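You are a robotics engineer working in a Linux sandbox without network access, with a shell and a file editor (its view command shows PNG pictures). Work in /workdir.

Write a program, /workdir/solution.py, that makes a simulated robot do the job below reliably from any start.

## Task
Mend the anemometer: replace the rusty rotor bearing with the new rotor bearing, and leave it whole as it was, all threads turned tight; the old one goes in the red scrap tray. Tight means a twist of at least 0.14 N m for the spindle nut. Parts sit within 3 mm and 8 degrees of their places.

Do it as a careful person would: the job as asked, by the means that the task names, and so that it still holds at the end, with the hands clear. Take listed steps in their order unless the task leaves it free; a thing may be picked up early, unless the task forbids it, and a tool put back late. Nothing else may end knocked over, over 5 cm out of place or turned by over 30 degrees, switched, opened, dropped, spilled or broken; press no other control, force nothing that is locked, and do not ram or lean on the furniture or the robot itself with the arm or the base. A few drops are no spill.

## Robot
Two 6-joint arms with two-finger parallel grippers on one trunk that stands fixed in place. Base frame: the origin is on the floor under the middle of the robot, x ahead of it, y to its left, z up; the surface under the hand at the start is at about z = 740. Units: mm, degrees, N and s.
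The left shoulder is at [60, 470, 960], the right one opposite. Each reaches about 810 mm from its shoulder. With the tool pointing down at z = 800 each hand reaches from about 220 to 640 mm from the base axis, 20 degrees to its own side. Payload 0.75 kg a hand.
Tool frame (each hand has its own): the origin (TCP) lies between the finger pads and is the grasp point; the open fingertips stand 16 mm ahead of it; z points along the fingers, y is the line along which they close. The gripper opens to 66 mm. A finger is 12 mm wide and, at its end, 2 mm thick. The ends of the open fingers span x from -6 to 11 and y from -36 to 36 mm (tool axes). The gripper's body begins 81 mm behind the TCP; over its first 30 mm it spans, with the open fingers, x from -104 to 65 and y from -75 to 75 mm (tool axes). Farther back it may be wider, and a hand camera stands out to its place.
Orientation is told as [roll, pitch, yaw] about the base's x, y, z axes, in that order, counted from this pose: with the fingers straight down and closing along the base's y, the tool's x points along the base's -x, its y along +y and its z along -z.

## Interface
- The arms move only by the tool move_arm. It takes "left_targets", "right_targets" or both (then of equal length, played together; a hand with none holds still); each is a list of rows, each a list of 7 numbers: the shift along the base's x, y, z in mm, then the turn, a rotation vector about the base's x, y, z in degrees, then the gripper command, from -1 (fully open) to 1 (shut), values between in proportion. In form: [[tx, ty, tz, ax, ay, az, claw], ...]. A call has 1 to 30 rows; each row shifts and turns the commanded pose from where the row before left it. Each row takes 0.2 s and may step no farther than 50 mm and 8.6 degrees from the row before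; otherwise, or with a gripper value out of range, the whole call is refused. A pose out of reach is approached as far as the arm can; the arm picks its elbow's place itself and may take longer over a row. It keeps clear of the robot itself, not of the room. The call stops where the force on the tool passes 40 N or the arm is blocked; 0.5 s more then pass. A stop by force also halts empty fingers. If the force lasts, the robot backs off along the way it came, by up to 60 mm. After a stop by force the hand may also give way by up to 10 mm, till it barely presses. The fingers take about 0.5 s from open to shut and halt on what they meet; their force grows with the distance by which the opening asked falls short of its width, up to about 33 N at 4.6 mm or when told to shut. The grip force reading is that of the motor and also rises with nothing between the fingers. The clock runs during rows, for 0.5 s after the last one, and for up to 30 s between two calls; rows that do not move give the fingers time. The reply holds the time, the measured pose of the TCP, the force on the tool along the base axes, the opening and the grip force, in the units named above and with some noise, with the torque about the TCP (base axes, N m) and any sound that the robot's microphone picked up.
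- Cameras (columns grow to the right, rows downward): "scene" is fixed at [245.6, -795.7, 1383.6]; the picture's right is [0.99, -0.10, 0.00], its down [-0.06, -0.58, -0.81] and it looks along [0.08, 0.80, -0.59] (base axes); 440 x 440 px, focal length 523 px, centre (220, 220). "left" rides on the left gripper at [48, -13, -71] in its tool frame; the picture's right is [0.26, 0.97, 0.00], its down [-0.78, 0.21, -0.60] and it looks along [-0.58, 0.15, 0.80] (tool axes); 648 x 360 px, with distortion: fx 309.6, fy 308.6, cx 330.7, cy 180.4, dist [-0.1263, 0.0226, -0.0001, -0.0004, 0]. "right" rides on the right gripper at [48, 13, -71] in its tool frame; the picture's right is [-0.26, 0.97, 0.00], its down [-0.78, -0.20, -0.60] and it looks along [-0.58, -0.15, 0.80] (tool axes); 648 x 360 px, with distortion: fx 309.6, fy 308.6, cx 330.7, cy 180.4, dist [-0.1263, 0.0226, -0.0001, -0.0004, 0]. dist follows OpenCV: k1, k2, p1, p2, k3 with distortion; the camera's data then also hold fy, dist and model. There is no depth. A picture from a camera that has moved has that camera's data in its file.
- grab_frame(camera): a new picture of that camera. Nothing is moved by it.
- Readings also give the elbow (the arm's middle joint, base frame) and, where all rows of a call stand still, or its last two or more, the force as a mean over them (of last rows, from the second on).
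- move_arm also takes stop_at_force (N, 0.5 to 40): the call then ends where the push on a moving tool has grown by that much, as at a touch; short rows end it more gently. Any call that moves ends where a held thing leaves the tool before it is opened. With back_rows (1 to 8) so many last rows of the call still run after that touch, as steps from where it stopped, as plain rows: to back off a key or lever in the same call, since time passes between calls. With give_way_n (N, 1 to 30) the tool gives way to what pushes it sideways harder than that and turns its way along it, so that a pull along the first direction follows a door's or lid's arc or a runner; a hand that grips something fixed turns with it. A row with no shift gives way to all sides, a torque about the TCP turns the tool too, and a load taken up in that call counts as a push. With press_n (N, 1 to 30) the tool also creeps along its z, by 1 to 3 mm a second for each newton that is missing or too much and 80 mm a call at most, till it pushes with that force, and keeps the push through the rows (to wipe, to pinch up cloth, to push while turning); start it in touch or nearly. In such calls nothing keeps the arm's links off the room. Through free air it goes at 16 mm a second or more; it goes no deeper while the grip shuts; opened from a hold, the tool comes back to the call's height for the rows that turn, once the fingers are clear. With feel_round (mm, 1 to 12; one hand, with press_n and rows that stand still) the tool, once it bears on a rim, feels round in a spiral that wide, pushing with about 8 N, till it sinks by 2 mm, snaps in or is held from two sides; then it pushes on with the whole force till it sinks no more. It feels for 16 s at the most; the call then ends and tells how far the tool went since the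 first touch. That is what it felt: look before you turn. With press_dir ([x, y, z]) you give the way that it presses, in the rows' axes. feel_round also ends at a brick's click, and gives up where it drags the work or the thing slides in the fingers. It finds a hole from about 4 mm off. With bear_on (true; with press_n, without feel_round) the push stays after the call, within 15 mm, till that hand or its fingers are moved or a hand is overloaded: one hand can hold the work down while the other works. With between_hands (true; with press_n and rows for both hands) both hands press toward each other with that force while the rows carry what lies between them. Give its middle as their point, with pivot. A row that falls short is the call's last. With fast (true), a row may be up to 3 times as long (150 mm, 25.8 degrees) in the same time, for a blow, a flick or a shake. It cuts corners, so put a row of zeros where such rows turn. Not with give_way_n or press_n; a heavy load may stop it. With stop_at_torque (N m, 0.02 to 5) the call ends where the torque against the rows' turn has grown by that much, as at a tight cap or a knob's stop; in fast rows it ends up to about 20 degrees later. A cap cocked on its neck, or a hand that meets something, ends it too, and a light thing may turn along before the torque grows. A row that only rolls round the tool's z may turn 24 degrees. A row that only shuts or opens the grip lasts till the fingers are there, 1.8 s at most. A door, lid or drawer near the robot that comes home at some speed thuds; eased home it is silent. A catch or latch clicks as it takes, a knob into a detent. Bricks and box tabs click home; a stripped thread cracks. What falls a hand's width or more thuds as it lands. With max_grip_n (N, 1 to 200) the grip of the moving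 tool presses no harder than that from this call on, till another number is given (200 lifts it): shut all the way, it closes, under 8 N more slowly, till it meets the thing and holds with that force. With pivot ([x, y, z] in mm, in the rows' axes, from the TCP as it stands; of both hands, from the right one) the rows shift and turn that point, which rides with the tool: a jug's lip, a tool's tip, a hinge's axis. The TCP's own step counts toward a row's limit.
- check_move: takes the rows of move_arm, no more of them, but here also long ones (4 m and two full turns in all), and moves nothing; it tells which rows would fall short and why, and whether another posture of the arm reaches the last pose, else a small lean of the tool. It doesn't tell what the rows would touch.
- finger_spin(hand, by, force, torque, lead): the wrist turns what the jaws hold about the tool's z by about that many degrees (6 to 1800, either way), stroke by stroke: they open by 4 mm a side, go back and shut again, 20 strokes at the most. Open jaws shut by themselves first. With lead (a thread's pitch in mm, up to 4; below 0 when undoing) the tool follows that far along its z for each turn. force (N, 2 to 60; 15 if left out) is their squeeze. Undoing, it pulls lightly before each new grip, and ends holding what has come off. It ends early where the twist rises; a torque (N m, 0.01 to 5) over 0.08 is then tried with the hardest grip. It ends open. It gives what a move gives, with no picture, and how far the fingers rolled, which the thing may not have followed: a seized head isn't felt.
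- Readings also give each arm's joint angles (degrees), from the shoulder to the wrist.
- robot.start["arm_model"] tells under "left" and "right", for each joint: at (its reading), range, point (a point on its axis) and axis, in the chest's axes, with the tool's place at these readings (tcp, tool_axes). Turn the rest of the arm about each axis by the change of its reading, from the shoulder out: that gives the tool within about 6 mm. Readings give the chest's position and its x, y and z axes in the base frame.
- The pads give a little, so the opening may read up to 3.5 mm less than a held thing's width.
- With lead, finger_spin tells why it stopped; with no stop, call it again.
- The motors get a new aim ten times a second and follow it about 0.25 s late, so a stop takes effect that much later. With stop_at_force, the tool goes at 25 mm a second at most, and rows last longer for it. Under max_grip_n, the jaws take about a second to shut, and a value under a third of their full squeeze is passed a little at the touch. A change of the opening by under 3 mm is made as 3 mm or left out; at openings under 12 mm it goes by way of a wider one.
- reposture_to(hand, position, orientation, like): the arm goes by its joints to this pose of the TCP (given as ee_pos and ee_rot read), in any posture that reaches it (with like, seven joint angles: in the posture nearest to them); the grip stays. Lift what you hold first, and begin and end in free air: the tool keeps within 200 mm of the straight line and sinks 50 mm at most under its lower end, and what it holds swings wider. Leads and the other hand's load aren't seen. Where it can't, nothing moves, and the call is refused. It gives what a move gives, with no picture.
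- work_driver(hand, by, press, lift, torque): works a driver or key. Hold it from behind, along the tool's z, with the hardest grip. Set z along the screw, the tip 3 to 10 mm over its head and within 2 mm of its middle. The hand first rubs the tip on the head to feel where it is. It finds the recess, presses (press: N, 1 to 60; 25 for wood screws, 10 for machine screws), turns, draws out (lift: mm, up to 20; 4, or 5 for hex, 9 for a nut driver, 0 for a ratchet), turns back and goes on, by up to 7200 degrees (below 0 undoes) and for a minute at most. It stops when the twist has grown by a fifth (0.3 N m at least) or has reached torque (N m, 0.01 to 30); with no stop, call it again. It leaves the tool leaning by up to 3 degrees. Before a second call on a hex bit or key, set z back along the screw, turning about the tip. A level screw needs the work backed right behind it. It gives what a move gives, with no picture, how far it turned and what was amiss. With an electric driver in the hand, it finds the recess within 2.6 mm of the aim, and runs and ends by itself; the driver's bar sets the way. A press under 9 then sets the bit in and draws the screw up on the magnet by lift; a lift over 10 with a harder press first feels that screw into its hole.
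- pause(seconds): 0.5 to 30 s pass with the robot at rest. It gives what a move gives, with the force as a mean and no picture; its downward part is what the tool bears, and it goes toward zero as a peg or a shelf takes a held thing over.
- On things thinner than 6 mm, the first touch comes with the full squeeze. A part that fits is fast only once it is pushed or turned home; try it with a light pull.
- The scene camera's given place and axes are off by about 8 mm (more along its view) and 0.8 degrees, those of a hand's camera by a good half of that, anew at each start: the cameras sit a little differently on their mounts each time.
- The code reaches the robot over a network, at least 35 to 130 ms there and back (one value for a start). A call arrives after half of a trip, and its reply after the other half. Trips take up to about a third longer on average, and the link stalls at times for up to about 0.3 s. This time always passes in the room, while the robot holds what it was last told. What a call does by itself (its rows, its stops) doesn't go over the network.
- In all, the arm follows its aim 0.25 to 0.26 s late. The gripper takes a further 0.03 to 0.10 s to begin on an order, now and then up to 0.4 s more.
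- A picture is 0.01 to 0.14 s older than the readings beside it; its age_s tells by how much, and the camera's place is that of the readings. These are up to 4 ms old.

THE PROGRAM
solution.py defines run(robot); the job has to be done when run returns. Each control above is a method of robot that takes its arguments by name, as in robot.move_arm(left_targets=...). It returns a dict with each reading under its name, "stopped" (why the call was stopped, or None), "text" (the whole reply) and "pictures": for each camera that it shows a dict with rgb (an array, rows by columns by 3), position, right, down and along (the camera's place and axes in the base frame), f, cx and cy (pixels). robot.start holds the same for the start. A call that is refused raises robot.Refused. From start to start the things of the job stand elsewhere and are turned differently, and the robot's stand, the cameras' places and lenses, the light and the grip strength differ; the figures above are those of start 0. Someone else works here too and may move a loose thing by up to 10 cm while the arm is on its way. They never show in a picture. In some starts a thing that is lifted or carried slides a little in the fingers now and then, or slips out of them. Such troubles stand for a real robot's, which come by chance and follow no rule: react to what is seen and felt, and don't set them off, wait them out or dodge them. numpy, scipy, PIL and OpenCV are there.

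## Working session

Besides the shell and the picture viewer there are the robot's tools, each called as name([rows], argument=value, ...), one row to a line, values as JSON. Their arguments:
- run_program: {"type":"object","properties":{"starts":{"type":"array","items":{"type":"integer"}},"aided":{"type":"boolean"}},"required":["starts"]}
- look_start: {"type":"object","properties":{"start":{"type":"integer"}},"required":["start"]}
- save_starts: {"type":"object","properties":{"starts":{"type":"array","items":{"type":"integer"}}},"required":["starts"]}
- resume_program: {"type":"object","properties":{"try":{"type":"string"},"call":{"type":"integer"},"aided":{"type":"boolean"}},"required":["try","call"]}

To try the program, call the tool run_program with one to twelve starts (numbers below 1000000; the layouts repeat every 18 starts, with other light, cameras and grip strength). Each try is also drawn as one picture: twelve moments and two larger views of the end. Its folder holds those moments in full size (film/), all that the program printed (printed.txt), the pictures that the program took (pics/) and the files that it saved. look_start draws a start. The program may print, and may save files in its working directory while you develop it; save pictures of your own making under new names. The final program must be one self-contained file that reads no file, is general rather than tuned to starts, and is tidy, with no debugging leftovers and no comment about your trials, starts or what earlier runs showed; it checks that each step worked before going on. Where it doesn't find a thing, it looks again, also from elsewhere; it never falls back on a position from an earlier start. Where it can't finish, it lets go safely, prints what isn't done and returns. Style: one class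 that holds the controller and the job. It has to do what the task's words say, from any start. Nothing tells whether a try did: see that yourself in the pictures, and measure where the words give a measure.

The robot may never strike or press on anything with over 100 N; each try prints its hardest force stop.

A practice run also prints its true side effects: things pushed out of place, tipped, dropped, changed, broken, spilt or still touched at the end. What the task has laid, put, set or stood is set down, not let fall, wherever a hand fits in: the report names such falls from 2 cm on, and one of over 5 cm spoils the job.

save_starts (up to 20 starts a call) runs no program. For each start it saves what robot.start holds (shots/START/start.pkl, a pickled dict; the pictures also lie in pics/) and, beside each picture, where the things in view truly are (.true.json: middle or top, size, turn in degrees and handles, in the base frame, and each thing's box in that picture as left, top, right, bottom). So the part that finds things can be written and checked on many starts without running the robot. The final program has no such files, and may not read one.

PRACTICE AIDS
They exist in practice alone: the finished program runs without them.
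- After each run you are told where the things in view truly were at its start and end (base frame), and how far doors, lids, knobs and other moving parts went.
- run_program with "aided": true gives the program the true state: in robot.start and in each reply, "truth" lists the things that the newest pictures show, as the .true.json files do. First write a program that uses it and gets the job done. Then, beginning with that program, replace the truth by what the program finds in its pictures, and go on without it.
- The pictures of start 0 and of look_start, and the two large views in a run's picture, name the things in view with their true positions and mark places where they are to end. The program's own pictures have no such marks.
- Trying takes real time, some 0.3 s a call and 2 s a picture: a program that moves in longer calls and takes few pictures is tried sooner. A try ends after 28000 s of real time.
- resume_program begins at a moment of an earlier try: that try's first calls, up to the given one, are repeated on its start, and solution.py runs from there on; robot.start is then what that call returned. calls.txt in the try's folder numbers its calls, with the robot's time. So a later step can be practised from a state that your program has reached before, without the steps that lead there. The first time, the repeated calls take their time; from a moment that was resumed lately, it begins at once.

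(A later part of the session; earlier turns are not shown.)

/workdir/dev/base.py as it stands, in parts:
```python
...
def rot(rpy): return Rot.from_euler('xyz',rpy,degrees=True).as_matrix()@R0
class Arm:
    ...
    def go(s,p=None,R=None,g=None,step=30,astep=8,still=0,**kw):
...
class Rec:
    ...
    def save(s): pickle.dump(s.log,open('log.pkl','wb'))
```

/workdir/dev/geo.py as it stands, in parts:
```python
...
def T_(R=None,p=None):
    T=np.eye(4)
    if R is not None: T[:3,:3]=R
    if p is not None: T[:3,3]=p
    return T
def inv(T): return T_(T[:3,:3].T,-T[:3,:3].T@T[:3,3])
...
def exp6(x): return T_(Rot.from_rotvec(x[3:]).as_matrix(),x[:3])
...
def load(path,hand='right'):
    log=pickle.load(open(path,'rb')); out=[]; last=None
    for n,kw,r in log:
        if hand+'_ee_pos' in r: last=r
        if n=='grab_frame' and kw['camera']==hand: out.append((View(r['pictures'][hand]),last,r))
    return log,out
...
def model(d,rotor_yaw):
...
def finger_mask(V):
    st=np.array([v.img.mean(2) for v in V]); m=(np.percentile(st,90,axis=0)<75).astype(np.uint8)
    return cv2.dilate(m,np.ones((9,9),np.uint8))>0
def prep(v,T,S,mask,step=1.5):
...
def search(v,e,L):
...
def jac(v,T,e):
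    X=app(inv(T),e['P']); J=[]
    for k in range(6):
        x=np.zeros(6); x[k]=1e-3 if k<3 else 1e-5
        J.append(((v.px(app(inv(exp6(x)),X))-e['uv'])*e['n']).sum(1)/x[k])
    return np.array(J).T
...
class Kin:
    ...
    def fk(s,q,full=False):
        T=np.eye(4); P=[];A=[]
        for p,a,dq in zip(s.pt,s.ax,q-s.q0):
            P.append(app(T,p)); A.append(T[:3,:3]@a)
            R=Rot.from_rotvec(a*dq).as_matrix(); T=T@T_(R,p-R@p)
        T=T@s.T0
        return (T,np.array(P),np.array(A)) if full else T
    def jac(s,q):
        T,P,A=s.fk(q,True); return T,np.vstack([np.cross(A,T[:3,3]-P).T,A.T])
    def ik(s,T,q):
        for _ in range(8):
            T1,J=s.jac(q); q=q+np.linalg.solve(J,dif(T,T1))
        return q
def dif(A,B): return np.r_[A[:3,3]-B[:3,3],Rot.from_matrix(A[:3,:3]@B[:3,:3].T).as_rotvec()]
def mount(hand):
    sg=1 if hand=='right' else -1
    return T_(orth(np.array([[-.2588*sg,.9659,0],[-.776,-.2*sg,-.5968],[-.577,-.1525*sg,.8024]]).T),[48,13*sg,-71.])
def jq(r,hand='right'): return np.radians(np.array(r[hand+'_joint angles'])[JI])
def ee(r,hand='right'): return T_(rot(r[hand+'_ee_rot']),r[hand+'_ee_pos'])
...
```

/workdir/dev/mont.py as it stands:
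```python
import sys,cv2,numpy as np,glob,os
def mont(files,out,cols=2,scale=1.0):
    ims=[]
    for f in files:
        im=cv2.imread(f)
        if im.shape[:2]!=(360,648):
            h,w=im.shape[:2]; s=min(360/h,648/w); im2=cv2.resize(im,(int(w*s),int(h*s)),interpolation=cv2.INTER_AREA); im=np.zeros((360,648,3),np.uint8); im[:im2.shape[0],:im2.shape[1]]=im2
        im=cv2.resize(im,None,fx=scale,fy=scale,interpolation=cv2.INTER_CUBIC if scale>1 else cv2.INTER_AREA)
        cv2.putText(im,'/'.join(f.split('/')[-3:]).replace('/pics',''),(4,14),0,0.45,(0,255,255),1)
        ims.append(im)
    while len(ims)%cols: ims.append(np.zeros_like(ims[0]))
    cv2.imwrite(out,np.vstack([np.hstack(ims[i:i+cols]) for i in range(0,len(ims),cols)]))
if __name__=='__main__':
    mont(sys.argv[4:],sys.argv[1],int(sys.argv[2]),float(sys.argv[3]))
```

```bash
cd /workdir/dev; cat > t4.py <<'E'
from geo import *
from scipy.optimize import least_squares
import os
np.set_printoptions(precision=2,suppress=True,linewidth=170)
d,F=pickle.load(open('fit1.pkl','rb'))
if not os.path.exists('fit2.pkl'):
    out=[]
    for run,FF in(('003_start0',F[:45]),('003_start3',F[45:])):
        log,V=load(f'../runs/{run}/log.pkl'); K=Kin(log[0][2],'right'); mask=finger_mask([x[0] for x in V]); S=model(d,-90); rows=[]; qp=jq(log[0][2])
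        for (v,_,_),(T,r,A,fr,Tr) in zip(V,FF):
            e=prep(v,T,S,mask); off,ok,st=search(v,e,2); J=jac(v,T,e); w=ok/(1+(off/.6)**2); H=J.T@(J*w[:,None])
            q=K.ik(Tr@inv(mount('right')),jq(r)); rows.append(dict(T=A@T,H=H/w.sum(),q=q,dq=q-qp,r=r)); qp=q
        out.append((K,rows))
    pickle.dump(out,open('fit2.pkl','wb'))
out=pickle.load(open('fit2.pkl','rb'))
def grav(K,q):
    T,P,A=K.fk(q,True); g=np.array([0,0,-9.81e-3])
    ms=[(1,(P[1]+P[2])/2,1.0),(2,(P[2]+P[4])/2,.8),(3,P[4],.4),(5,(P[5]+T[:3,3])/2*0+P[5],.9)]
    return np.array([sum(np.cross(c-P[j],m*g)@A[j] for l,c,m in ms if l>=j) for j in range(6)])
for K,rows in out:
    for r in rows: r['g']=grav(K,r['q']); r['L']=np.linalg.cholesky(r['H']).T
    print('grav',np.mean([r['g'] for r in rows],0),np.std([r['g'] for r in rows],0))
    def pred(x,r,use):
        q=r['q']+np.radians(x[:6]+('g' in use)*x[12:18]*r['g']+('b' in use)*x[18:24]*np.sign(r['dq'])+('s' in use)*x[24:30]*(r['q']-rows[0]['q'])+('G' in use)*x[36:42]*np.tanh(r['g']/.05))
        return exp6(x[30:36]/U*('w' in use))@K.fk(q)@mount('right')@exp6(x[6:12]/U)
    def res(x,use,raw=False):
        e=[dif(inv(r['T'])@pred(x,r,use),np.eye(4)) for r in rows]
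        if raw: return np.array(e)*U,np.array([np.linalg.norm(r['L']@a) for r,a in zip(rows,e)])
        return np.r_[np.concatenate([r['L']@a for r,a in zip(rows,e)]),x*.01,x[9:12]*.2]
    for use in('','g','gb','gs','gw','gG','gbswG'):
        s=least_squares(res,np.zeros(42),args=(use,)); e,px=res(s.x,use,True)
        print(use,'rms',e.std(0),'px',np.sqrt((px**2).mean()).round(2))
        print('   off',s.x[:6],'X',s.x[6:12],*[f'\n   {n} {s.x[i:i+6]}' for n,i in(('g',12),('b',18),('s',24),('w',30),('G',36)) if n in use])
E
time python3 t4.py
```

```text
grav [ 0.    8.83  4.84 -0.01 -0.04  0.  ] [0.   1.77 0.1  0.13 0.1  0.  ]
 rms [0.98 1.06 0.52 0.17 0.18 0.11] px 0.58
   off [ 1.49  0.13 -0.37 -2.53 -1.04 -1.41] X [-1.08 -2.99  4.19 -0.5   0.2   0.15]
g rms [0.89 0.86 0.54 0.13 0.15 0.1 ] px 0.55
   off [ 1.47 -0.07 -1.19 -2.51 -0.94 -1.44] X [-1.02 -3.96  5.39 -0.51  0.19  0.14] 
   g [0.   0.   0.16 0.37 0.2  0.  ]
gb rms [0.87 0.85 0.57 0.13 0.14 0.1 ] px 0.54
   off [ 1.47 -0.02 -1.19 -2.5  -0.93 -1.43] X [-1.01 -3.91  5.44 -0.5   0.19  0.14] 
   g [-0.   -0.    0.16  0.33  0.28  0.  ] 
   b [-0.01  0.02  0.01 -0.01  0.02 -0.02]
gs rms [0.77 0.87 0.43 0.15 0.15 0.12] px 0.49
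   off [ 1.43  1.   -0.77 -2.49 -1.32 -1.42] X [-1.12 -2.75  3.84 -0.39  0.19  0.14] 
   g [-0.   -0.1   0.08  3.03  0.12 -0.  ] 
   s [-0.58 -0.08 -0.61  2.23 -0.28 -0.01]
gw rms [0.79 0.57 0.6  0.11 0.14 0.09] px 0.35
   off [ 0.79  0.68 -0.82 -2.61 -0.9  -1.84] X [-0.89 -2.86  4.17 -0.46  0.01  0.  ] 
   g [-0.    0.01  0.05  0.41  0.2  -0.  ] 
   w [-2.28 17.1   4.41  0.83 -0.16 -0.1 ]
gG rms [0.89 0.86 0.54 0.13 0.14 0.1 ] px 0.55
   off [ 1.47 -0.03 -0.6  -2.5  -0.93 -1.44] X [-1.01 -4.    5.39 -0.51  0.19  0.14] 
   g [-0.    0.    0.16  0.29  0.31  0.  ] 
   G [-0.   -0.03 -0.6   0.02 -0.02  0.  ]
gbswG rms [0.55 0.28 0.29 0.07 0.12 0.09] px 0.25
   off [ 2.11  0.14 -0.33 -2.66 -1.06 -1.87] X [-1.14 -0.74  0.89 -0.46  0.04  0.03] 
   g [ 0.   -0.01 -0.03 -0.18 -0.41 -0.  ] 
   b [ 0.    0.    0.01 -0.    0.01 -0.05] 
   s [-0.71 -0.53 -0.51  0.04 -0.37 -0.02] 
   w [-0.89  4.2  -4.39 -0.02  0.41 -1.51] 
   G [ 0.    0.14 -0.33  0.03  0.    0.  ]
grav [ 0.    8.5   4.87  0.   -0.03  0.  ] [0.   2.06 0.14 0.12 0.13 0.  ]
 rms [0.7  0.75 0.56 0.09 0.09 0.07] px 0.38
   off [ 0.8   0.26 -0.28 -1.8  -0.54 -1.03] X [ 4.15 -2.99  5.71 -0.2   0.4   0.29]
g rms [0.86 0.8  0.58 0.1  0.08 0.08] px 0.34
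   off [ 0.79  0.01 -1.   -1.8  -0.48 -1.04] X [ 4.38 -3.76  7.01 -0.2   0.39  0.28] 
   g [-0.    0.01  0.15  0.19  0.21  0.  ]
gb rms [0.77 0.77 0.53 0.1  0.08 0.08] px 0.33
   off [ 0.8   0.13 -0.88 -1.81 -0.48 -1.01] X [ 4.33 -3.68  6.97 -0.2   0.39  0.28] 
   g [-0.    0.    0.12  0.18  0.19 -0.  ] 
   b [-0.01  0.   -0.02 -0.01 -0.01  0.  ]
gs rms [0.59 0.69 0.42 0.09 0.1  0.11] px 0.19
   off [ 0.79  1.22 -0.01 -1.84 -0.94 -1.02] X [ 4.32 -2.9   5.53 -0.17  0.44  0.31] 
   g [ 0.   -0.1   0.03  0.88  0.12 -0.  ] 
   s [-0.65 -0.   -0.6   0.5  -0.3  -0.03]
gw rms [0.83 0.53 0.51 0.08 0.1  0.06] px 0.26
   off [-0.87  0.92 -0.95 -1.81 -0.37 -1.1 ] X [ 3.71 -2.84  6.12 -0.07  0.48  0.35] 
   g [0.   0.02 0.11 0.45 0.2  0.  ] 
   w [-1.57 11.89  2.55  0.7  -0.72  1.44]
gG rms [0.87 0.8  0.59 0.1  0.08 0.08] px 0.34
   off [ 0.79  0.   -0.52 -1.8  -0.48 -1.04] X [ 4.41 -3.75  7.01 -0.2   0.39  0.28] 
   g [0.   0.01 0.15 0.28 0.29 0.  ] 
   G [-0.    0.   -0.52 -0.02 -0.01  0.  ]
gbswG rms [0.51 0.52 0.31 0.08 0.08 0.08] px 0.13
   off [ 0.22  0.73  0.01 -1.84 -0.88 -1.13] X [ 4.06 -2.17  4.71 -0.12  0.45  0.32] 
   g [ 0.   -0.09  0.    0.76  0.01 -0.  ] 
   b [-0.    0.   -0.   -0.01 -0.01 -0.01] 
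   s [-0.6  -0.13 -0.62  0.42 -0.36 -0.04] 
   w [-0.62  4.76  0.02  0.22 -0.24  0.31] 
   G [ 0.    0.73  0.01 -0.02 -0.01  0.  ]
real	0m44.521s
user	0m54.095s
sys	0m0.540s
```

```bash
cd /workdir/dev; cat > t5.py <<'E'
exec(open('t4.py').read().split('for K,rows in out:\n    for r in rows: r[')[0])
for (K,rows),ax in zip(out,(350,450)):
    c=np.array([ax,-60,830.])
    for r in rows: r['g']=grav(K,r['q']); r['L']=np.linalg.cholesky(r['H']).T
    def pred(x,r,use):
        q=r['q']+np.radians(x[:6]+('g' in use)*x[12:18]*r['g']+('b' in use)*x[18:24]*np.sign(r['dq'])+('s' in use)*x[24:30]*(r['q']-rows[0]['q']))
        T=K.fk(q)@mount('right')@exp6(x[6:12]/U); T[:3,3]=c+(T[:3,3]-c+x[30:33]*('w' in use))*(1+x[36]*.01*('k' in use)); return T
    def res(x,use,raw=False):
        e=[dif(inv(r['T'])@pred(x,r,use),np.eye(4)) for r in rows]
        if raw: return np.array(e)*U,np.array([np.linalg.norm(r['L']@a) for r,a in zip(rows,e)])
        return np.r_[np.concatenate([r['L']@a for r,a in zip(rows,e)]),x*.01,x[9:12]*.2]
    for use in('k','gk','gbk','gsk','gwk'):
        s=least_squares(res,np.zeros(42),args=(use,)); e,px=res(s.x,use,True)
        print(use,'rms',e.std(0),'px',np.sqrt((px**2).mean()).round(2))
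        print('   off',s.x[:6],'X',s.x[6:12],*[f'\n   {n} {s.x[i:i+6]}' for n,i in(('g',12),('b',18),('s',24),('w',30),('k',36)) if n in use])
E
time python3 t5.py
```

```text
k rms [0.87 0.92 0.35 0.15 0.18 0.11] px 0.51
   off [ 1.5   0.04 -0.24 -2.54 -1.15 -1.38] X [-1.11 -2.39  2.56 -0.38  0.19  0.14] 
   k [-1.1  0.   0.   0.   0.   0. ]
gk rms [0.81 0.76 0.44 0.13 0.15 0.11] px 0.49
   off [ 1.49 -0.07 -0.74 -2.52 -1.04 -1.42] X [-1.09 -3.32  3.64 -0.4   0.18  0.14] 
   g [ 0.   -0.    0.09  0.37  0.12  0.  ] 
   k [-1.09  0.    0.    0.    0.    0.  ]
gbk rms [0.8  0.74 0.44 0.13 0.15 0.11] px 0.48
   off [ 1.48 -0.02 -0.71 -2.51 -1.04 -1.41] X [-1.08 -3.31  3.72 -0.4   0.18  0.14] 
   g [-0.   -0.01  0.09  0.33  0.19 -0.  ] 
   b [ 0.    0.01  0.   -0.01  0.02  0.  ] 
   k [-1.05  0.    0.    0.    0.    0.  ]
gsk rms [0.79 0.79 0.46 0.14 0.15 0.12] px 0.49
   off [ 1.47  0.37 -0.67 -2.49 -1.17 -1.42] X [-1.08 -3.02  3.41 -0.39  0.18  0.13] 
   g [ 0.   -0.05  0.08  2.56  0.06  0.  ] 
   s [-0.17 -0.03 -0.24  1.92 -0.14  0.01] 
   k [-0.84  0.    0.    0.    0.    0.  ]
gwk rms [0.64 0.6  0.3  0.11 0.15 0.1 ] px 0.31
   off [ 0.69  0.05 -0.44 -2.58 -1.05 -1.83] X [-1.45 -2.14  2.14 -0.38  0.12  0.09] 
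   g [-0.   -0.01  0.01  0.14 -0.    0.  ] 
   w [-6.3   3.75 -1.52  0.    0.    0.  ] 
   k [-1.15  0.    0.    0.    0.    0.  ]
k rms [0.6  0.66 0.25 0.09 0.09 0.07] px 0.21
   off [ 0.84  0.14 -0.16 -1.81 -0.55 -1.  ] X [ 4.33 -3.05  4.39 -0.21  0.43  0.31] 
   k [-1.17  0.    0.    0.    0.    0.  ]
gk rms [0.55 0.66 0.27 0.09 0.08 0.07] px 0.2
   off [ 0.85 -0.06 -0.21 -1.83 -0.53 -0.99] X [ 4.38 -3.4   5.09 -0.18  0.44  0.31] 
   g [-0.    0.01  0.02  0.19  0.14  0.  ] 
   k [-1.15  0.    0.    0.    0.    0.  ]
gbk rms [0.55 0.64 0.26 0.09 0.07 0.07] px 0.19
   off [ 0.86 -0.02 -0.22 -1.84 -0.52 -0.97] X [ 4.38 -3.32  5.12 -0.17  0.43  0.31] 
   g [0.   0.01 0.02 0.23 0.12 0.  ] 
   b [-0.01  0.01  0.   -0.   -0.01 -0.01] 
   k [-1.14  0.    0.    0.    0.    0.  ]
gsk rms [0.54 0.68 0.32 0.08 0.08 0.1 ] px 0.18
   off [ 0.81  0.84 -0.07 -1.83 -0.78 -1.  ] X [ 4.45 -3.12  5.15 -0.17  0.43  0.3 ] 
   g [ 0.   -0.07  0.03  0.85  0.12  0.  ] 
   s [-0.32  0.16 -0.32  0.55 -0.14  0.  ] 
   k [-0.62  0.    0.    0.    0.    0.  ]
gwk rms [0.42 0.45 0.27 0.07 0.07 0.06] px 0.15
   off [ 0.55  0.02 -0.12 -1.85 -0.55 -1.11] X [ 4.24 -3.29  4.71 -0.16  0.43  0.31] 
   g [ 0.    0.01 -0.01  0.11  0.15  0.  ] 
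   w [-2.24  1.67  0.01  0.    0.    0.  ] 
   k [-1.21  0.    0.    0.    0.    0.  ]
real	0m22.306s
user	0m28.566s
sys	0m0.052s
```

```bash
cd /workdir/dev; cat > t6.py <<'E'
exec(open('t4.py').read().split('for K,rows in out:\n    for r in rows: r[')[0])
for run in('003_start0','003_start3'):
    log=pickle.load(open(f'../runs/{run}/log.pkl','rb')); K=Kin(log[0][2],'right'); C=ee(log[0][2]); qc=jq(log[0][2]); D=[]
    for n,kw,r in log:
        if n=='move_arm' and 'right_targets' in kw:
            qs=[qc]
            for row in kw['right_targets']:
                C=T_(Rot.from_rotvec(row[3:6],degrees=True).as_matrix()@C[:3,:3],C[:3,3]+row[:3]); qs.append(K.ik(C,qs[-1]))
            qc=qs[-1]; q=K.ik(ee(r),jq(r)); T,J=K.jac(q); J[:3]*=1e-3
            tau=J.T@np.r_[r['right_force'],r['right_torque']]
            D.append((np.degrees(qc-q),np.degrees(qs[-1]-qs[max(0,len(qs)-5)]),tau,grav(K,q),np.degrees(q)))
    D=np.array(D)
    for j in range(6):
        e,dq,tau,g=D[:,0,j],D[:,1,j],D[:,2,j],D[:,3,j]
        p=dq>1; m=dq<-1; A=np.c_[e,np.ones(len(e))]; k=np.linalg.lstsq(A,tau,rcond=None)[0]
        print(run,j,'pos: %.2f +- %.2f  neg: %.2f +- %.2f'%(e[p].mean(),e[p].std(),e[m].mean(),e[m].std()),'tau~e',k,'res %.2f'%(tau-A@k).std())
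    for j in(0,1,2):
        o=np.argsort(D[:,1,j])[::2]; print(j,'dq',D[o,1,j].round(1)); print('   e',D[o,0,j]); 
        if j==1: print('   g',D[o,3,j].round(1))
E
python3 t6.py
```

```text
003_start0 0 pos: 4199.75 +- 5939.31  neg: 5670.03 +- 6268.45 tau~e [-0.    0.01] res 0.25
003_start0 1 pos: -5485.59 +- 8379.58  neg: -8663.72 +- 9131.10 tau~e [-0.    0.23] res 0.64
003_start0 2 pos: 13147.58 +- 19352.09  neg: 18088.29 +- 20624.44 tau~e [-0.    0.05] res 1.94
003_start0 3 pos: 19177.87 +- 22488.16  neg: 16777.54 +- 21967.26 tau~e [-0.    0.03] res 0.15
003_start0 4 pos: -2570.44 +- 3400.39  neg: -2979.23 +- 3492.94 tau~e [0.   0.02] res 1.39
003_start0 5 pos: 21936.68 +- 32111.78  neg: 31337.40 +- 34328.62 tau~e [-0. -0.] res 0.02
0 dq [-87.4 -10.2  -8.4  -7.7  -5.4  -4.8  -3.9  -3.7  -3.1  -1.8  -0.8  -0.6  -0.    0.5   2.1   3.2   3.5   3.9   4.1   5.    8.8  10.9  11.4]
   e [12598.74 12601.2  12600.66 12600.92 12599.03     0.02     0.12     0.   12600.45    -0.44    -0.26    -0.03     0.03 12600.19 12599.12 12598.8      0.22    -0.22
    -0.4     -0.42 12599.36     0.39    -0.13]
1 dq [-11.7  -9.6  -7.3  -6.9  -5.3  -4.9  -3.7  -2.6  -1.6  -1.4  -0.7  -0.4   0.8   2.2   2.9   3.    3.2   4.7   9.2  10.6  13.9  16.3  32.1]
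   e [-18313.5  -18279.3      -0.95 -18301.11 -18317.76     -1.03 -18293.45     -1.19 -18277.4  -18262.72 -18290.36     -1.37      0.67      0.27     -0.46 -18282.63
      0.61      0.74 -18272.63 -18270.08     -0.07     -0.08     -0.09]
   g [10.5  7.   7.2  9.1 10.9  5.   8.9 10.6  7.5  5.5  8.4  8.5  5.7  7.9 10.7  8.4  9.1  7.   7.7  7.1  9.2  9.3 11.8]
2 dq [-1450.8   -36.8   -21.6   -19.8   -16.6   -15.     -6.9    -6.8    -3.8    -2.     -1.7    -1.3     0.5     0.9     1.5     4.      4.2     5.8     8.3    10.2    12.1
    19.4    26.3]
   e [41712.4      0.24    -0.39    -0.25 41582.25    -1.07    -1.3  41575.68 41604.5     -1.25    -1.17 41564.13 41607.48     0.29     0.56 41593.4      1.05 41596.26
     0.       0.18    -0.16    -0.14 41642.46]
003_start3 0 pos: -2012.67 +- 4670.77  neg: -2666.23 +- 3158.18 tau~e [0.   0.11] res 0.33
003_start3 1 pos: -14885.33 +- 26398.76  neg: -5426.83 +- 22630.89 tau~e [0.   0.29] res 0.63
003_start3 2 pos: 15141.54 +- 48753.09  neg: 29363.26 +- 53762.01 tau~e [-0.    0.07] res 1.91
003_start3 3 pos: -159001.61 +- 132174.40  neg: -214382.56 +- 109128.15 tau~e [0.   0.03] res 0.12
003_start3 4 pos: -14573.57 +- 16938.04  neg: -9892.08 +- 17956.16 tau~e [0.   0.16] res 1.33
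003_start3 5 pos: -170792.90 +- 129831.10  neg: -205323.31 +- 116471.80 tau~e [-0. -0.] res 0.03
0 dq [-3432.7 -1428.8   -12.8    -7.8    -6.8    -6.3    -4.2    -3.1    -2.7    -1.6    -0.2     0.1     0.3     1.5     1.9     2.4     4.6     5.      5.1     6.7    15.7
   906.4  7119.5]
   e [-6862.36 -3424.67  5399.28 -2886.97 -8639.73 -2882.79 -3604.62  5404.02 -3421.65 -3601.47 -2886.79 -6841.57     0.14  5399.5     -0.2  -8642.29 -3601.18     0.41
 -8644.32 -2885.79 -2885.   -1965.72  5501.46]
1 dq [-57975.4  -5640.1  -1142.9   -666.2    -30.4    -14.     -10.6     -7.8     -6.9     -6.4     -2.8     -1.6      0.7      1.6      4.       6.4      9.1     11.2
     13.8     22.     365.7   1881.8   2894.3]
   e [-51090.92 -54695.06   1852.35   6849.82   6857.58   2218.07   2203.26   7945.27     -0.96   7943.22   2202.87   2902.61   6865.17 -49076.21   6863.37   2256.02
   6862.03   6860.46      0.31 -49970.58 -50720.27   4056.06 -51088.55]
   g [ 9.1 10.7 10.6 11.7  8.   9.   9.5  8.9  9.7  5.4  9.3  9.2  4.9  7.8  8.   6.4  7.8  8.1 10.2  7.9 10.2 11.4  9.8]
2 dq [-13821.9  -3732.   -2151.4   -726.8    -34.5    -21.7    -16.2    -15.3    -11.5     -7.5     -3.2      1.8      4.4      6.8      8.7     11.9     18.8     21.7
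     37.9     77.4   1302.1  11414.9  16186.7]
   e [-15223.85  -7362.59 -16586.18 106130.79 -14494.17  -5080.83  -3780.9   -5086.02 -14432.06     -0.1   -3675.61 106742.54 -16584.35 -16587.31  98959.64     -0.24
 -16601.49 -14418.99  -3703.53 -15177.59  -3950.61  -3680.62 126286.38]
```

```bash
cd /workdir; cat dev/base.py > solution.py; cat >> solution.py <<'E'
Arm.show=lambda s:None
def run(robot):
    robot=Rec(robot)
    try: job(robot)
    finally: robot.save()
def job(robot):
    L=Arm(robot,'left'); A=Arm(robot,'right')
    L.go([300,200,1000]);L.go([300,200,860],rot([0,15,0]))
    A.go([420,-70,960],rot([0,0,0]),still=2)
    for ax in(2,0,1):
        for sg,n in((-1,12),(1,12)):
            for i in range(n):
                d=np.zeros(3); d[ax]=2*sg; A.go(A.p+d)
    for i in range(3):
        for k in(-1,1):
            A.go(A.p+[0,0,30*k],step=[2,6,30][i]); robot.pause(seconds=.5); robot.pause(seconds=2)
    A.go([330,-330,960]); A.go([330,-330,860],rot([0,15,60]))
    for H in(A,L):
        for w in(66,56,46,36,26,16,0):
            H.go(g=1-w/33,still=3); robot.grab_frame(camera=H.hand)
E
```

```text
(no output)
```

run_program(starts=[0,3])

```text
start 0: the program ran to its end; ended at 126 s after 123 calls; force stops 0; side effects: none; picture: runs/004_start0/film.png
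truly, at the start (base frame, mm): new rotor bearing middle [327.0, -190.0, 757.0], turned -45.0 degrees; cup rotor middle [347.0, -79.0, 836.0], turned -90.0 degrees; rain cowl middle [350.0, -60.0, 853.0], turned -90.0 degrees; spindle nut middle [350.0, -60.0, 870.0], turned -90.0 degrees; rusty rotor bearing middle [350.0, -60.0, 819.0], turned -90.0 degrees; red scrap tray inside top [390.0, -320.0, 754.0], turned -90.0 degrees; anemometer body middle [350.0, -60.0, 811.0], turned -90.0 degrees; anemometer kit board middle [320.0, -60.0, 749.0], turned -90.0 degrees; anemometer leaflet middle [628.0, -65.0, 873.0], turned -81.0 degrees; scrap tray middle [390.0, -320.0, 764.0], turned -90.0 degrees
truly, at the end (base frame, mm): new rotor bearing middle [327.0, -190.0, 757.0], turned -45.0 degrees; cup rotor middle [347.0, -79.0, 836.0], turned -90.0 degrees; rain cowl middle [350.0, -60.0, 853.0], turned -90.0 degrees; spindle nut middle [350.0, -60.0, 870.0], turned -90.0 degrees; rusty rotor bearing middle [350.0, -60.0, 819.0], turned -90.0 degrees; red scrap tray inside top [390.0, -320.0, 754.0], turned -90.0 degrees; scrap tray middle [390.0, -320.0, 764.0], turned -90.0 degrees; anemometer body middle [350.0, -60.0, 811.0], turned -90.0 degrees; anemometer kit board middle [320.0, -60.0, 749.0], turned -90.0 degrees; orange t-shirt middle [532.0, 463.0, 784.0], its own corners (two of the hem, then the upper outer ends) [[524.0, 557.0, 744.0], [552.0, 453.0, 742.0], [403.0, 544.0, 752.0], [592.0, 532.0, 741.0]], the middle of its top edge [500.0, 353.0, 744.0], 12% lying open; anemometer leaflet middle [628.0, -65.0, 873.0], turned -81.0 degrees

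start 3: the program ran to its end; ended at 122 s after 123 calls; force stops 0; side effects: none; picture: runs/004_start3/film.png
truly, at the start (base frame, mm): new rotor bearing middle [341.0, -169.0, 757.0], turned 69.0 degrees; cup rotor middle [447.0, -79.0, 836.0], turned -90.0 degrees; rain cowl middle [450.0, -60.0, 853.0], turned -90.0 degrees; spindle nut middle [450.0, -60.0, 870.0], turned -90.0 degrees; rusty rotor bearing middle [450.0, -60.0, 819.0], turned -90.0 degrees; red scrap tray inside top [472.0, -237.0, 754.0], turned -94.0 degrees; scrap tray middle [472.0, -237.0, 764.0], turned -94.0 degrees; anemometer body middle [450.0, -60.0, 811.0], turned -90.0 degrees; anemometer kit board middle [420.0, -60.0, 749.0], turned -90.0 degrees; anemometer leaflet middle [698.0, -155.0, 873.0], turned -90.0 degrees
truly, at the end (base frame, mm): new rotor bearing middle [341.0, -169.0, 757.0], turned 69.0 degrees; cup rotor middle [447.0, -79.0, 836.0], turned -90.0 degrees; rain cowl middle [450.0, -60.0, 853.0], turned -90.0 degrees; spindle nut middle [450.0, -60.0, 870.0], turned -90.0 degrees; red scrap tray inside top [472.0, -237.0, 754.0], turned -94.0 degrees; scrap tray middle [472.0, -237.0, 764.0], turned -94.0 degrees; anemometer kit board middle [420.0, -60.0, 749.0], turned -90.0 degrees; anemometer body middle [450.0, -60.0, 811.0], turned -90.0 degrees; anemometer leaflet middle [698.0, -155.0, 873.0], turned -90.0 degrees
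```

```bash
cd /workdir/dev; cat > t6.py <<'E'
from geo import *
np.set_printoptions(precision=2,suppress=True,linewidth=170)
for run in('004_start3',):
    log=pickle.load(open(f'../runs/{run}/log.pkl','rb')); K=Kin(log[0][2],'right'); C=ee(log[0][2]); qc=jq(log[0][2]); i=0
    for n,kw,r in log[3:96]:
        if n=='move_arm' and 'right_targets' in kw:
            for row in kw['right_targets']:
                C=T_(Rot.from_rotvec(row[3:6],degrees=True).as_matrix()@C[:3,:3],C[:3,3]+row[:3])
        qc=K.ik(C,jq(r)); q=K.ik(ee(r),jq(r)); T,J=K.jac(q); J[:3]*=1e-3
        tau=J.T@np.r_[r['right_force'],r['right_torque']]
        i+=1
        if i<26 or i>73 or i%3==0: print(n[0],C[:3,3].round(),np.array(r['right_ee_pos']),np.degrees(qc-q),tau[:5],r['right_force'])
E
python3 t6.py; cd ..;  python3 dev/mont.py pics/m.png 3 0.75 $(ls runs/004_start3/pics/*_right.png | sed -n '2,8p') $(ls runs/004_start3/pics/*_left.png | sed -n '2p;6p')
```

```text
m [420. -70. 960.] [419.8 -72.  958.5] [ 0.05  0.57 -1.3   0.22  0.8   0.15] [ 0.11  1.31  2.72 -0.01  1.95] [-7.2, -7.7, -2.7]
m [420. -70. 958.] [419.8 -72.  958.2] [ 0.07  0.48 -0.83  0.14  0.34  0.18] [ 0.26  0.65  1.65 -0.02  1.34] [-4.7, -4.5, -1.1]
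m [420. -70. 956.] [420.3 -71.1 956.8] [ 0.04  0.47 -0.69  0.16  0.5   0.15] [ 0.45 -1.3  -1.39  0.1  -0.59] [1.9, 3.3, 2.7]
m [420. -70. 954.] [420.2 -71.4 953.8] [ 0.03  0.48 -0.9   0.22  0.62  0.13] [ 0.58 -0.88 -1.06  0.13 -0.49] [1.4, 3.1, 1.9]
m [420. -70. 952.] [420.5 -70.8 953.3] [ 0.04  0.51 -0.66  0.16  0.57  0.14] [ 0.41 -1.56 -1.09  0.08 -0.13] [0.4, 1.6, 3.2]
m [420. -70. 950.] [420.4 -70.8 952.3] [ 0.03  0.53 -0.51  0.16  0.4   0.13] [-0.18 -1.03 -0.91 -0.09 -0.25] [1.6, 1.3, 2.2]
m [420. -70. 948.] [420.6 -70.9 949.6] [ 0.05  0.51 -0.61  0.16  0.51  0.15] [ 0.11 -1.54 -1.29  0.01 -0.34] [1.5, 2.0, 3.1]
m [420. -70. 946.] [420.4 -71.  947.4] [ 0.02  0.49 -0.61  0.23  0.47  0.11] [ 0.31 -0.95 -0.8   0.04 -0.22] [0.6, 1.6, 1.9]
m [420. -70. 944.] [420.4 -71.2 944.5] [ 0.06  0.46 -0.73  0.16  0.54  0.15] [ 0.68 -0.65 -0.96  0.2  -0.51] [1.3, 3.3, 1.4]
m [420. -70. 942.] [419.7 -71.7 941. ] [ 0.04  0.54 -1.15  0.15  0.75  0.14] [-0.16 -0.93 -1.13 -0.08 -0.52] [2.5, 2.3, 1.9]
m [420. -70. 940.] [420.3 -71.1 939.8] [ 0.04  0.44 -0.83  0.16  0.67  0.14] [ 0.47 -1.28 -1.14  0.13 -0.33] [1.0, 2.4, 2.6]
m [420. -70. 938.] [419.9 -71.5 937.1] [ 0.04  0.59 -1.22  0.16  0.91  0.13] [ 0.39 -1.47 -1.48  0.07 -0.58] [1.8, 3.0, 2.8]
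m [420. -70. 936.] [419.7 -71.7 934.9] [ 0.04  0.52 -1.14  0.15  0.76  0.13] [-0.   -1.26 -1.48 -0.05 -0.65] [2.8, 3.1, 2.5]
m [420. -70. 938.] [419.6 -71.7 934.7] [ 0.03  0.51 -1.54  0.15  1.17  0.13] [-0.3  -0.15 -0.2  -0.16 -0.2 ] [0.6, -0.2, 0.0]
m [420. -70. 940.] [418.9 -72.4 934.5] [ 0.03  0.48 -1.91  0.13  1.28  0.13] [-0.41  0.81  0.78 -0.2   0.24] [-0.7, -2.0, -1.7]
m [420. -70. 942.] [418.2 -73.2 934.5] [ 0.04  0.48 -2.3   0.12  1.39  0.14] [0.14 0.49 1.23 0.01 0.83] [-3.5, -3.6, -1.0]
m [420. -70. 944.] [418.5 -72.9 938.2] [ 0.02  0.47 -1.95  0.19  1.12  0.11] [ 0.07  1.78  2.3  -0.01  1.21] [-4.6, -4.9, -3.3]
m [420. -70. 946.] [419.2 -72.3 941.4] [ 0.03  0.38 -1.56  0.2   0.96  0.12] [0.16 0.95 2.14 0.01 1.5 ] [-5.8, -6.0, -1.8]
m [420. -70. 948.] [419.  -72.5 942.3] [ 0.05  0.39 -1.8   0.13  1.11  0.15] [-0.23  1.37  2.44 -0.17  1.59] [-5.4, -6.7, -2.5]
m [420. -70. 950.] [418.9 -72.6 943.3] [ 0.05  0.44 -2.07  0.13  1.34  0.15] [0.34 1.16 2.16 0.07 1.42] [-5.7, -5.4, -2.2]
m [420. -70. 952.] [418.8 -72.5 945.2] [ 0.01  0.38 -1.98  0.19  1.24  0.11] [-0.08  2.04  2.6  -0.05  1.36] [-5.0, -5.8, -3.9]
m [420. -70. 954.] [418.5 -72.5 946.8] [ 0.01  0.38 -2.06  0.12  1.25  0.11] [0.34 1.46 2.42 0.07 1.52] [-6.1, -5.8, -2.8]
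m [420. -70. 956.] [418.5 -72.9 947.8] [ 0.04  0.48 -2.43  0.12  1.52  0.14] [-0.42  0.86  1.7  -0.2   1.15] [-3.7, -5.3, -1.7]
m [420. -70. 958.] [418.6 -72.8 950.4] [ 0.02  0.39 -2.15  0.19  1.25  0.12] [0.29 1.63 2.21 0.07 1.23] [-5.0, -4.8, -3.2]
m [420. -70. 960.] [419.4 -72.  954.3] [ 0.02  0.36 -1.74  0.2   1.15  0.12] [-0.52  1.23  2.24 -0.22  1.53] [-4.8, -6.7, -2.4]
m [416. -70. 960.] [417.5 -71.8 952.8] [ 0.18 -0.41 -0.65  0.18  0.55  0.18] [ 0.41 -0.84 -2.18  0.11 -1.66] [5.5, 7.2, 1.7]
m [410. -70. 960.] [410.4 -73.1 947.2] [ 0.2  -0.67 -1.26  0.14  0.72  0.21] [ 0.12 -0.57 -2.71 -0.   -2.26] [7.9, 9.3, 1.1]
m [404. -70. 960.] [404.7 -72.4 947. ] [ 0.18 -0.9  -0.91  0.13  0.59  0.18] [-0.4  -0.97 -2.89 -0.19 -2.16] [8.3, 8.4, 1.9]
m [398. -70. 960.] [399.  -73.3 946.8] [ 0.27 -0.79 -1.16  0.12  0.73  0.27] [-0.24 -0.65 -3.05 -0.09 -2.45] [8.8, 9.6, 1.2]
m [400. -70. 960.] [397.2 -71.  948.1] [-0.21 -0.44 -1.51  0.12  0.87 -0.11] [-0.05  1.63  1.36  0.01  0.3 ] [-1.5, -1.9, -3.4]
m [406. -70. 960.] [403.8 -71.1 956.8] [-0.16  0.6  -1.66  0.14  1.05 -0.06] [0.16 1.   2.51 0.05 1.79] [-6.6, -7.1, -2.1]
m [412. -70. 960.] [409.7 -70.7 957.5] [-0.19  0.57 -1.49  0.14  0.91 -0.09] [0.36 1.03 2.64 0.15 1.98] [-7.4, -7.4, -2.1]
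m [418. -70. 960.] [416.2 -70.7 958.1] [-0.15  0.66 -1.54  0.15  1.02 -0.05] [-0.09  1.31  2.65 -0.03  1.86] [-6.6, -7.6, -2.7]
m [420. -74. 960.] [418.8 -73.8 951.7] [-0.15 -0.39 -0.9   0.11  0.71 -0.05] [ 0.23 -1.19 -2.5   0.07 -1.79] [6.1, 7.4, 2.3]
m [420. -80. 960.] [419.4 -80.9 945.5] [-0.02 -1.04 -0.94  0.09  0.7   0.09] [ 0.26 -0.42 -2.89  0.07 -2.53] [8.7, 10.2, 0.7]
m [420. -86. 960.] [417.8 -85.9 946.1] [-0.22 -0.82 -1.22  0.1   0.9  -0.12] [ 0.52 -0.72 -3.03  0.12 -2.43] [8.1, 10.1, 1.3]
m [420. -92. 960.] [418.7 -92.1 945.7] [-0.11 -1.04 -0.93  0.04  0.77 -0.01] [ 0.22 -0.47 -2.7   0.07 -2.19] [7.8, 8.9, 0.9]
m [420. -90. 960.] [418.8 -94.  946.3] [ 0.19 -0.18 -2.32  0.05  1.43  0.29] [0.15 1.18 0.88 0.06 0.1 ] [-1.1, -0.7, -2.5]
m [420. -84. 960.] [419.5 -88.8 957. ] [ 0.29  0.95 -2.24  0.07  1.22  0.29] [-0.13  0.73  2.17 -0.12  1.59] [-5.7, -6.5, -1.6]
m [420. -78. 960.] [420.7 -82.5 957.8] [ 0.36  0.86 -1.95  0.07  1.15  0.36] [-0.07  0.79  2.27 -0.02  1.68] [-6.3, -6.9, -1.8]
m [420. -72. 960.] [420.1 -74.7 958. ] [ 0.17  0.65 -1.55  0.07  0.96  0.18] [-0.04  0.85  2.22 -0.04  1.69] [-6.1, -6.8, -1.8]
m [420. -70. 930.] [420.2 -71.5 931.1] [ 0.09  0.62 -0.91  0.09  0.63  0.08] [ 0.07 -0.95 -0.54  0.03  0.1 ] [0.2, 0.4, 2.1]
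p [420. -70. 930.] [420.1 -71.6 930.8] [ 0.09  0.65 -1.02  0.09  0.72  0.08] [ 0.12 -0.26 -0.01  0.05  0.22] [-0.4, -0.1, 0.8]
p [420. -70. 930.] [420.1 -71.4 930.2] [ 0.07  0.6  -1.04  0.09  0.79  0.07] [-0.26 -1.26 -0.43 -0.09  0.32] [-0.4, -1.1, 2.6]
m [420. -70. 960.] [419.1 -72.2 954.2] [ 0.07  0.33 -1.7   0.05  1.01  0.07] [0.18 1.42 2.43 0.06 1.6 ] [-6.1, -6.2, -2.8]
p [420. -70. 960.] [419.2 -72.1 954.4] [ 0.07  0.29 -1.58  0.05  0.94  0.07] [-0.38  1.5   2.3  -0.15  1.41] [-4.7, -6.3, -3.0]
p [420. -70. 960.] [419.3 -71.9 954.7] [ 0.03  0.29 -1.53  0.13  0.95  0.03] [0.17 1.26 1.67 0.02 0.93] [-3.7, -3.7, -2.5]
m [420. -70. 930.] [419.5 -71.7 928.3] [ 0.05  0.46 -1.16  0.07  0.76  0.05] [-0.46 -0.76 -1.23 -0.17 -0.71] [3.4, 2.5, 1.4]
p [420. -70. 930.] [419.4 -71.7 928. ] [ 0.05  0.47 -1.24  0.07  0.83  0.04] [-0.03 -1.13 -1.31  0.   -0.56] [2.5, 2.6, 2.2]
p [420. -70. 930.] [419.2 -71.8 927.5] [ 0.01  0.45 -1.29  0.14  0.83  0.  ] [-0.14 -0.98 -1.2  -0.06 -0.58] [2.5, 2.3, 1.8]
m [420. -70. 960.] [418.3 -72.9 951. ] [ 0.03  0.27 -2.21  0.1   1.22  0.04] [0.42 0.78 1.42 0.17 0.93] [-4.1, -3.4, -1.6]
p [420. -70. 960.] [418.6 -72.3 952.2] [ 0.04  0.3  -2.03  0.05  1.23  0.04] [0.14 1.74 2.14 0.05 1.12] [-4.4, -4.5, -3.4]
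p [420. -70. 960.] [418.8 -72.1 952.7] [ 0.04  0.22 -1.79  0.05  1.07  0.04] [-0.19  1.47  1.78 -0.12  0.91] [-3.2, -4.1, -2.9]
m [420. -70. 930.] [418.4 -72.4 925.2] [-0.01  0.53 -1.86  0.13  1.19 -0.02] [ 0.52 -0.91 -1.3   0.2  -0.67] [2.0, 3.7, 1.7]
p [420. -70. 930.] [418.5 -72.4 924.7] [ 0.    0.5  -1.91  0.13  1.26  0.09] [ 0.05 -0.64 -1.29 -0.02 -0.79] [3.2, 3.6, 1.2]
p [420. -70. 930.] [418.4 -72.4 924.4] [ 0.02  0.44 -1.87  0.06  1.21  0.12] [ 0.21 -1.07 -1.35  0.08 -0.64] [2.3, 3.2, 2.0]
m [420. -70. 960.] [418.2 -72.6 949.7] [ 0.    0.36 -2.62  0.11  1.69  0.1 ] [0.12 0.9  1.47 0.02 0.91] [-3.6, -3.7, -1.8]
p [420. -70. 960.] [418.5 -72.2 950.9] [ 0.02  0.3  -2.27  0.05  1.48  0.12] [-0.2   1.5   2.18 -0.05  1.29] [-4.5, -5.5, -2.9]
p [420. -70. 960.] [418.7 -72.1 951.4] [ 0.    0.31 -2.19  0.12  1.46  0.  ] [-0.08  1.22  1.57 -0.02  0.81] [-3.2, -3.7, -2.5]
m [ 330. -330.  960.] [ 331.2 -328.4  961.2] [-0.01 -0.39  0.67 -0.24 -0.5   0.17] [ 0.18 -0.07 -1.68  0.08 -0.92] [4.5, 2.9, 0.7]
m [ 330. -330.  860.] [ 328.9 -330.5  863.4] [ 0.79  0.61  0.05 -1.42 -0.56  1.07] [ 0.21 -0.29  0.23  0.18  0.35] [-1.5, 0.1, 1.5]
```

View /workdir/pics/m.png

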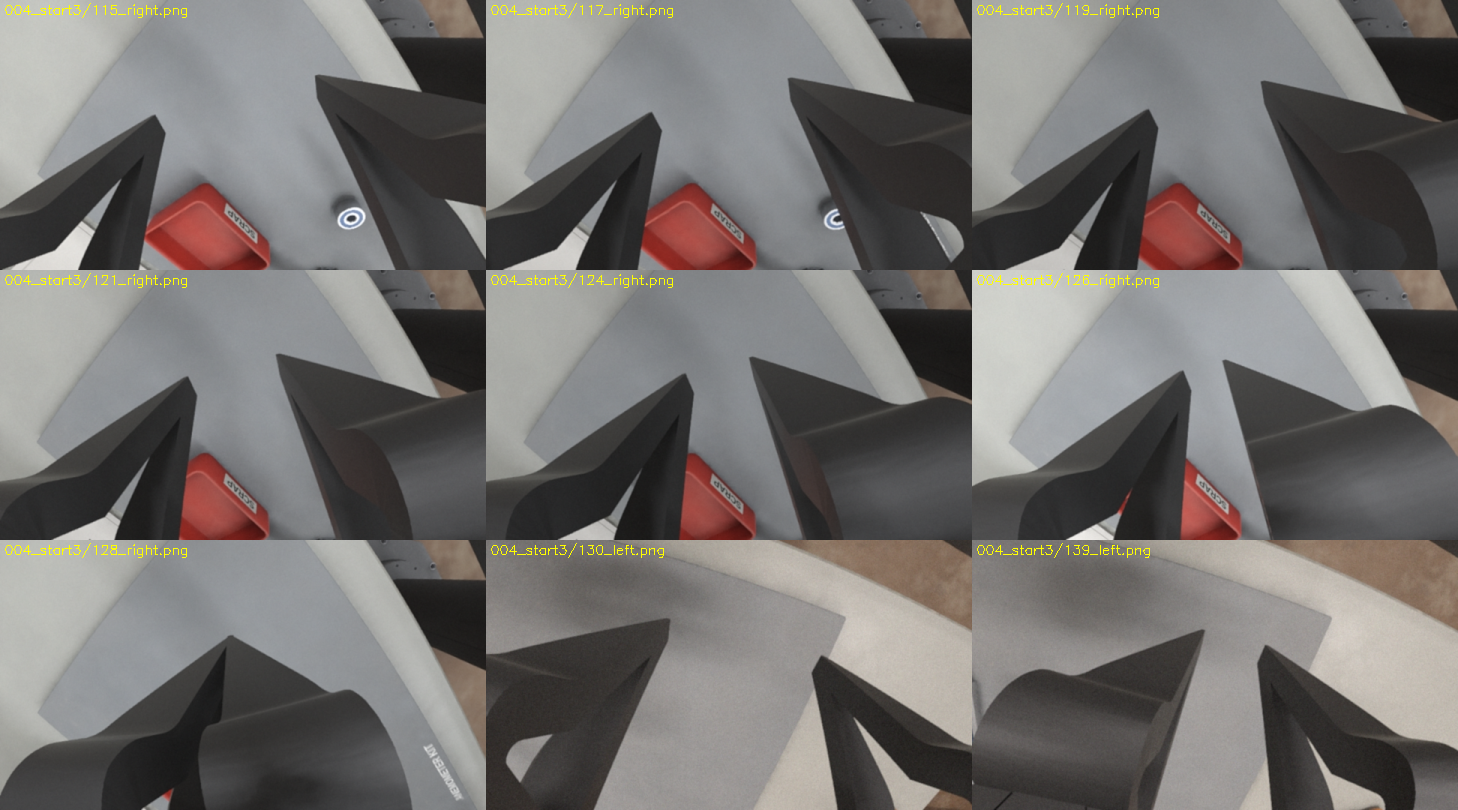

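```bash
cd /workdir; cat dev/base.py > solution.py; cat >> solution.py <<'E'
Arm.show=lambda s:None
def run(robot):
    robot=Rec(robot)
    try: job(robot)
    finally: robot.save()
def job(robot):
    L=Arm(robot,'left'); A=Arm(robot,'right')
    L.go([300,200,1000])
    A.go([420,-70,990],rot([0,0,0]),still=2)
    A.go([420,-70,960],step=6)
    for i in range(10): A.go()
    for i in range(4): robot.pause(seconds=5)
    for i in range(5):
        for k in(1,-1): A.go(A.p+[0,0,30*k],step=6)
    for i in range(4):
        for k in(1,-1): A.go(A.p+[0,0,30*k],step=30)
    for i in range(4):
        for k in(1,-1): A.go(A.p+[0,0,30*k],step=6,still=3)
    for i in range(12): A.go(A.p+[0,0,-.5])
    for i in range(4):
        A.go(A.p+[0,0,30],step=6); A.go(A.p+[0,0,-30],step=6)
        rows=[];prev=0
        for a in(6,6,-5,-5,4,4,-3,-3,2,2,-1,-1,0,0): rows.append([0,0,a-prev,0,0,0,-1]); prev=a
        robot.move_arm(right_targets=rows)
E
```

```text
(no output)
```

run_program(starts=[3])

```text
start 3: the program ran to its end; ended at 110 s after 67 calls; force stops 0; side effects: none; picture: runs/005_start3/film.png
truly, at the start (base frame, mm): new rotor bearing middle [341.0, -169.0, 757.0], turned 69.0 degrees; cup rotor middle [447.0, -79.0, 836.0], turned -90.0 degrees; rain cowl middle [450.0, -60.0, 853.0], turned -90.0 degrees; spindle nut middle [450.0, -60.0, 870.0], turned -90.0 degrees; rusty rotor bearing middle [450.0, -60.0, 819.0], turned -90.0 degrees; red scrap tray inside top [472.0, -237.0, 754.0], turned -94.0 degrees; scrap tray middle [472.0, -237.0, 764.0], turned -94.0 degrees; anemometer body middle [450.0, -60.0, 811.0], turned -90.0 degrees; anemometer kit board middle [420.0, -60.0, 749.0], turned -90.0 degrees; anemometer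 leaflet middle [698.0, -155.0, 873.0], turned -90.0 degrees
truly, at the end (base frame, mm): new rotor bearing middle [341.0, -169.0, 757.0], turned 69.0 degrees; cup rotor middle [447.0, -79.0, 836.0], turned -90.0 degrees; rain cowl middle [450.0, -60.0, 853.0], turned -90.0 degrees; spindle nut middle [450.0, -60.0, 870.0], turned -90.0 degrees; rusty rotor bearing middle [450.0, -60.0, 819.0], turned -90.0 degrees; red scrap tray inside top [472.0, -237.0, 754.0], turned -94.0 degrees; anemometer body middle [450.0, -60.0, 811.0], turned -90.0 degrees; anemometer kit board middle [420.0, -60.0, 749.0], turned -90.0 degrees; scrap tray middle [472.0, -237.0, 764.0], turned -94.0 degrees; anemometer leaflet middle [698.0, -155.0, 873.0], turned -90.0 degrees
```

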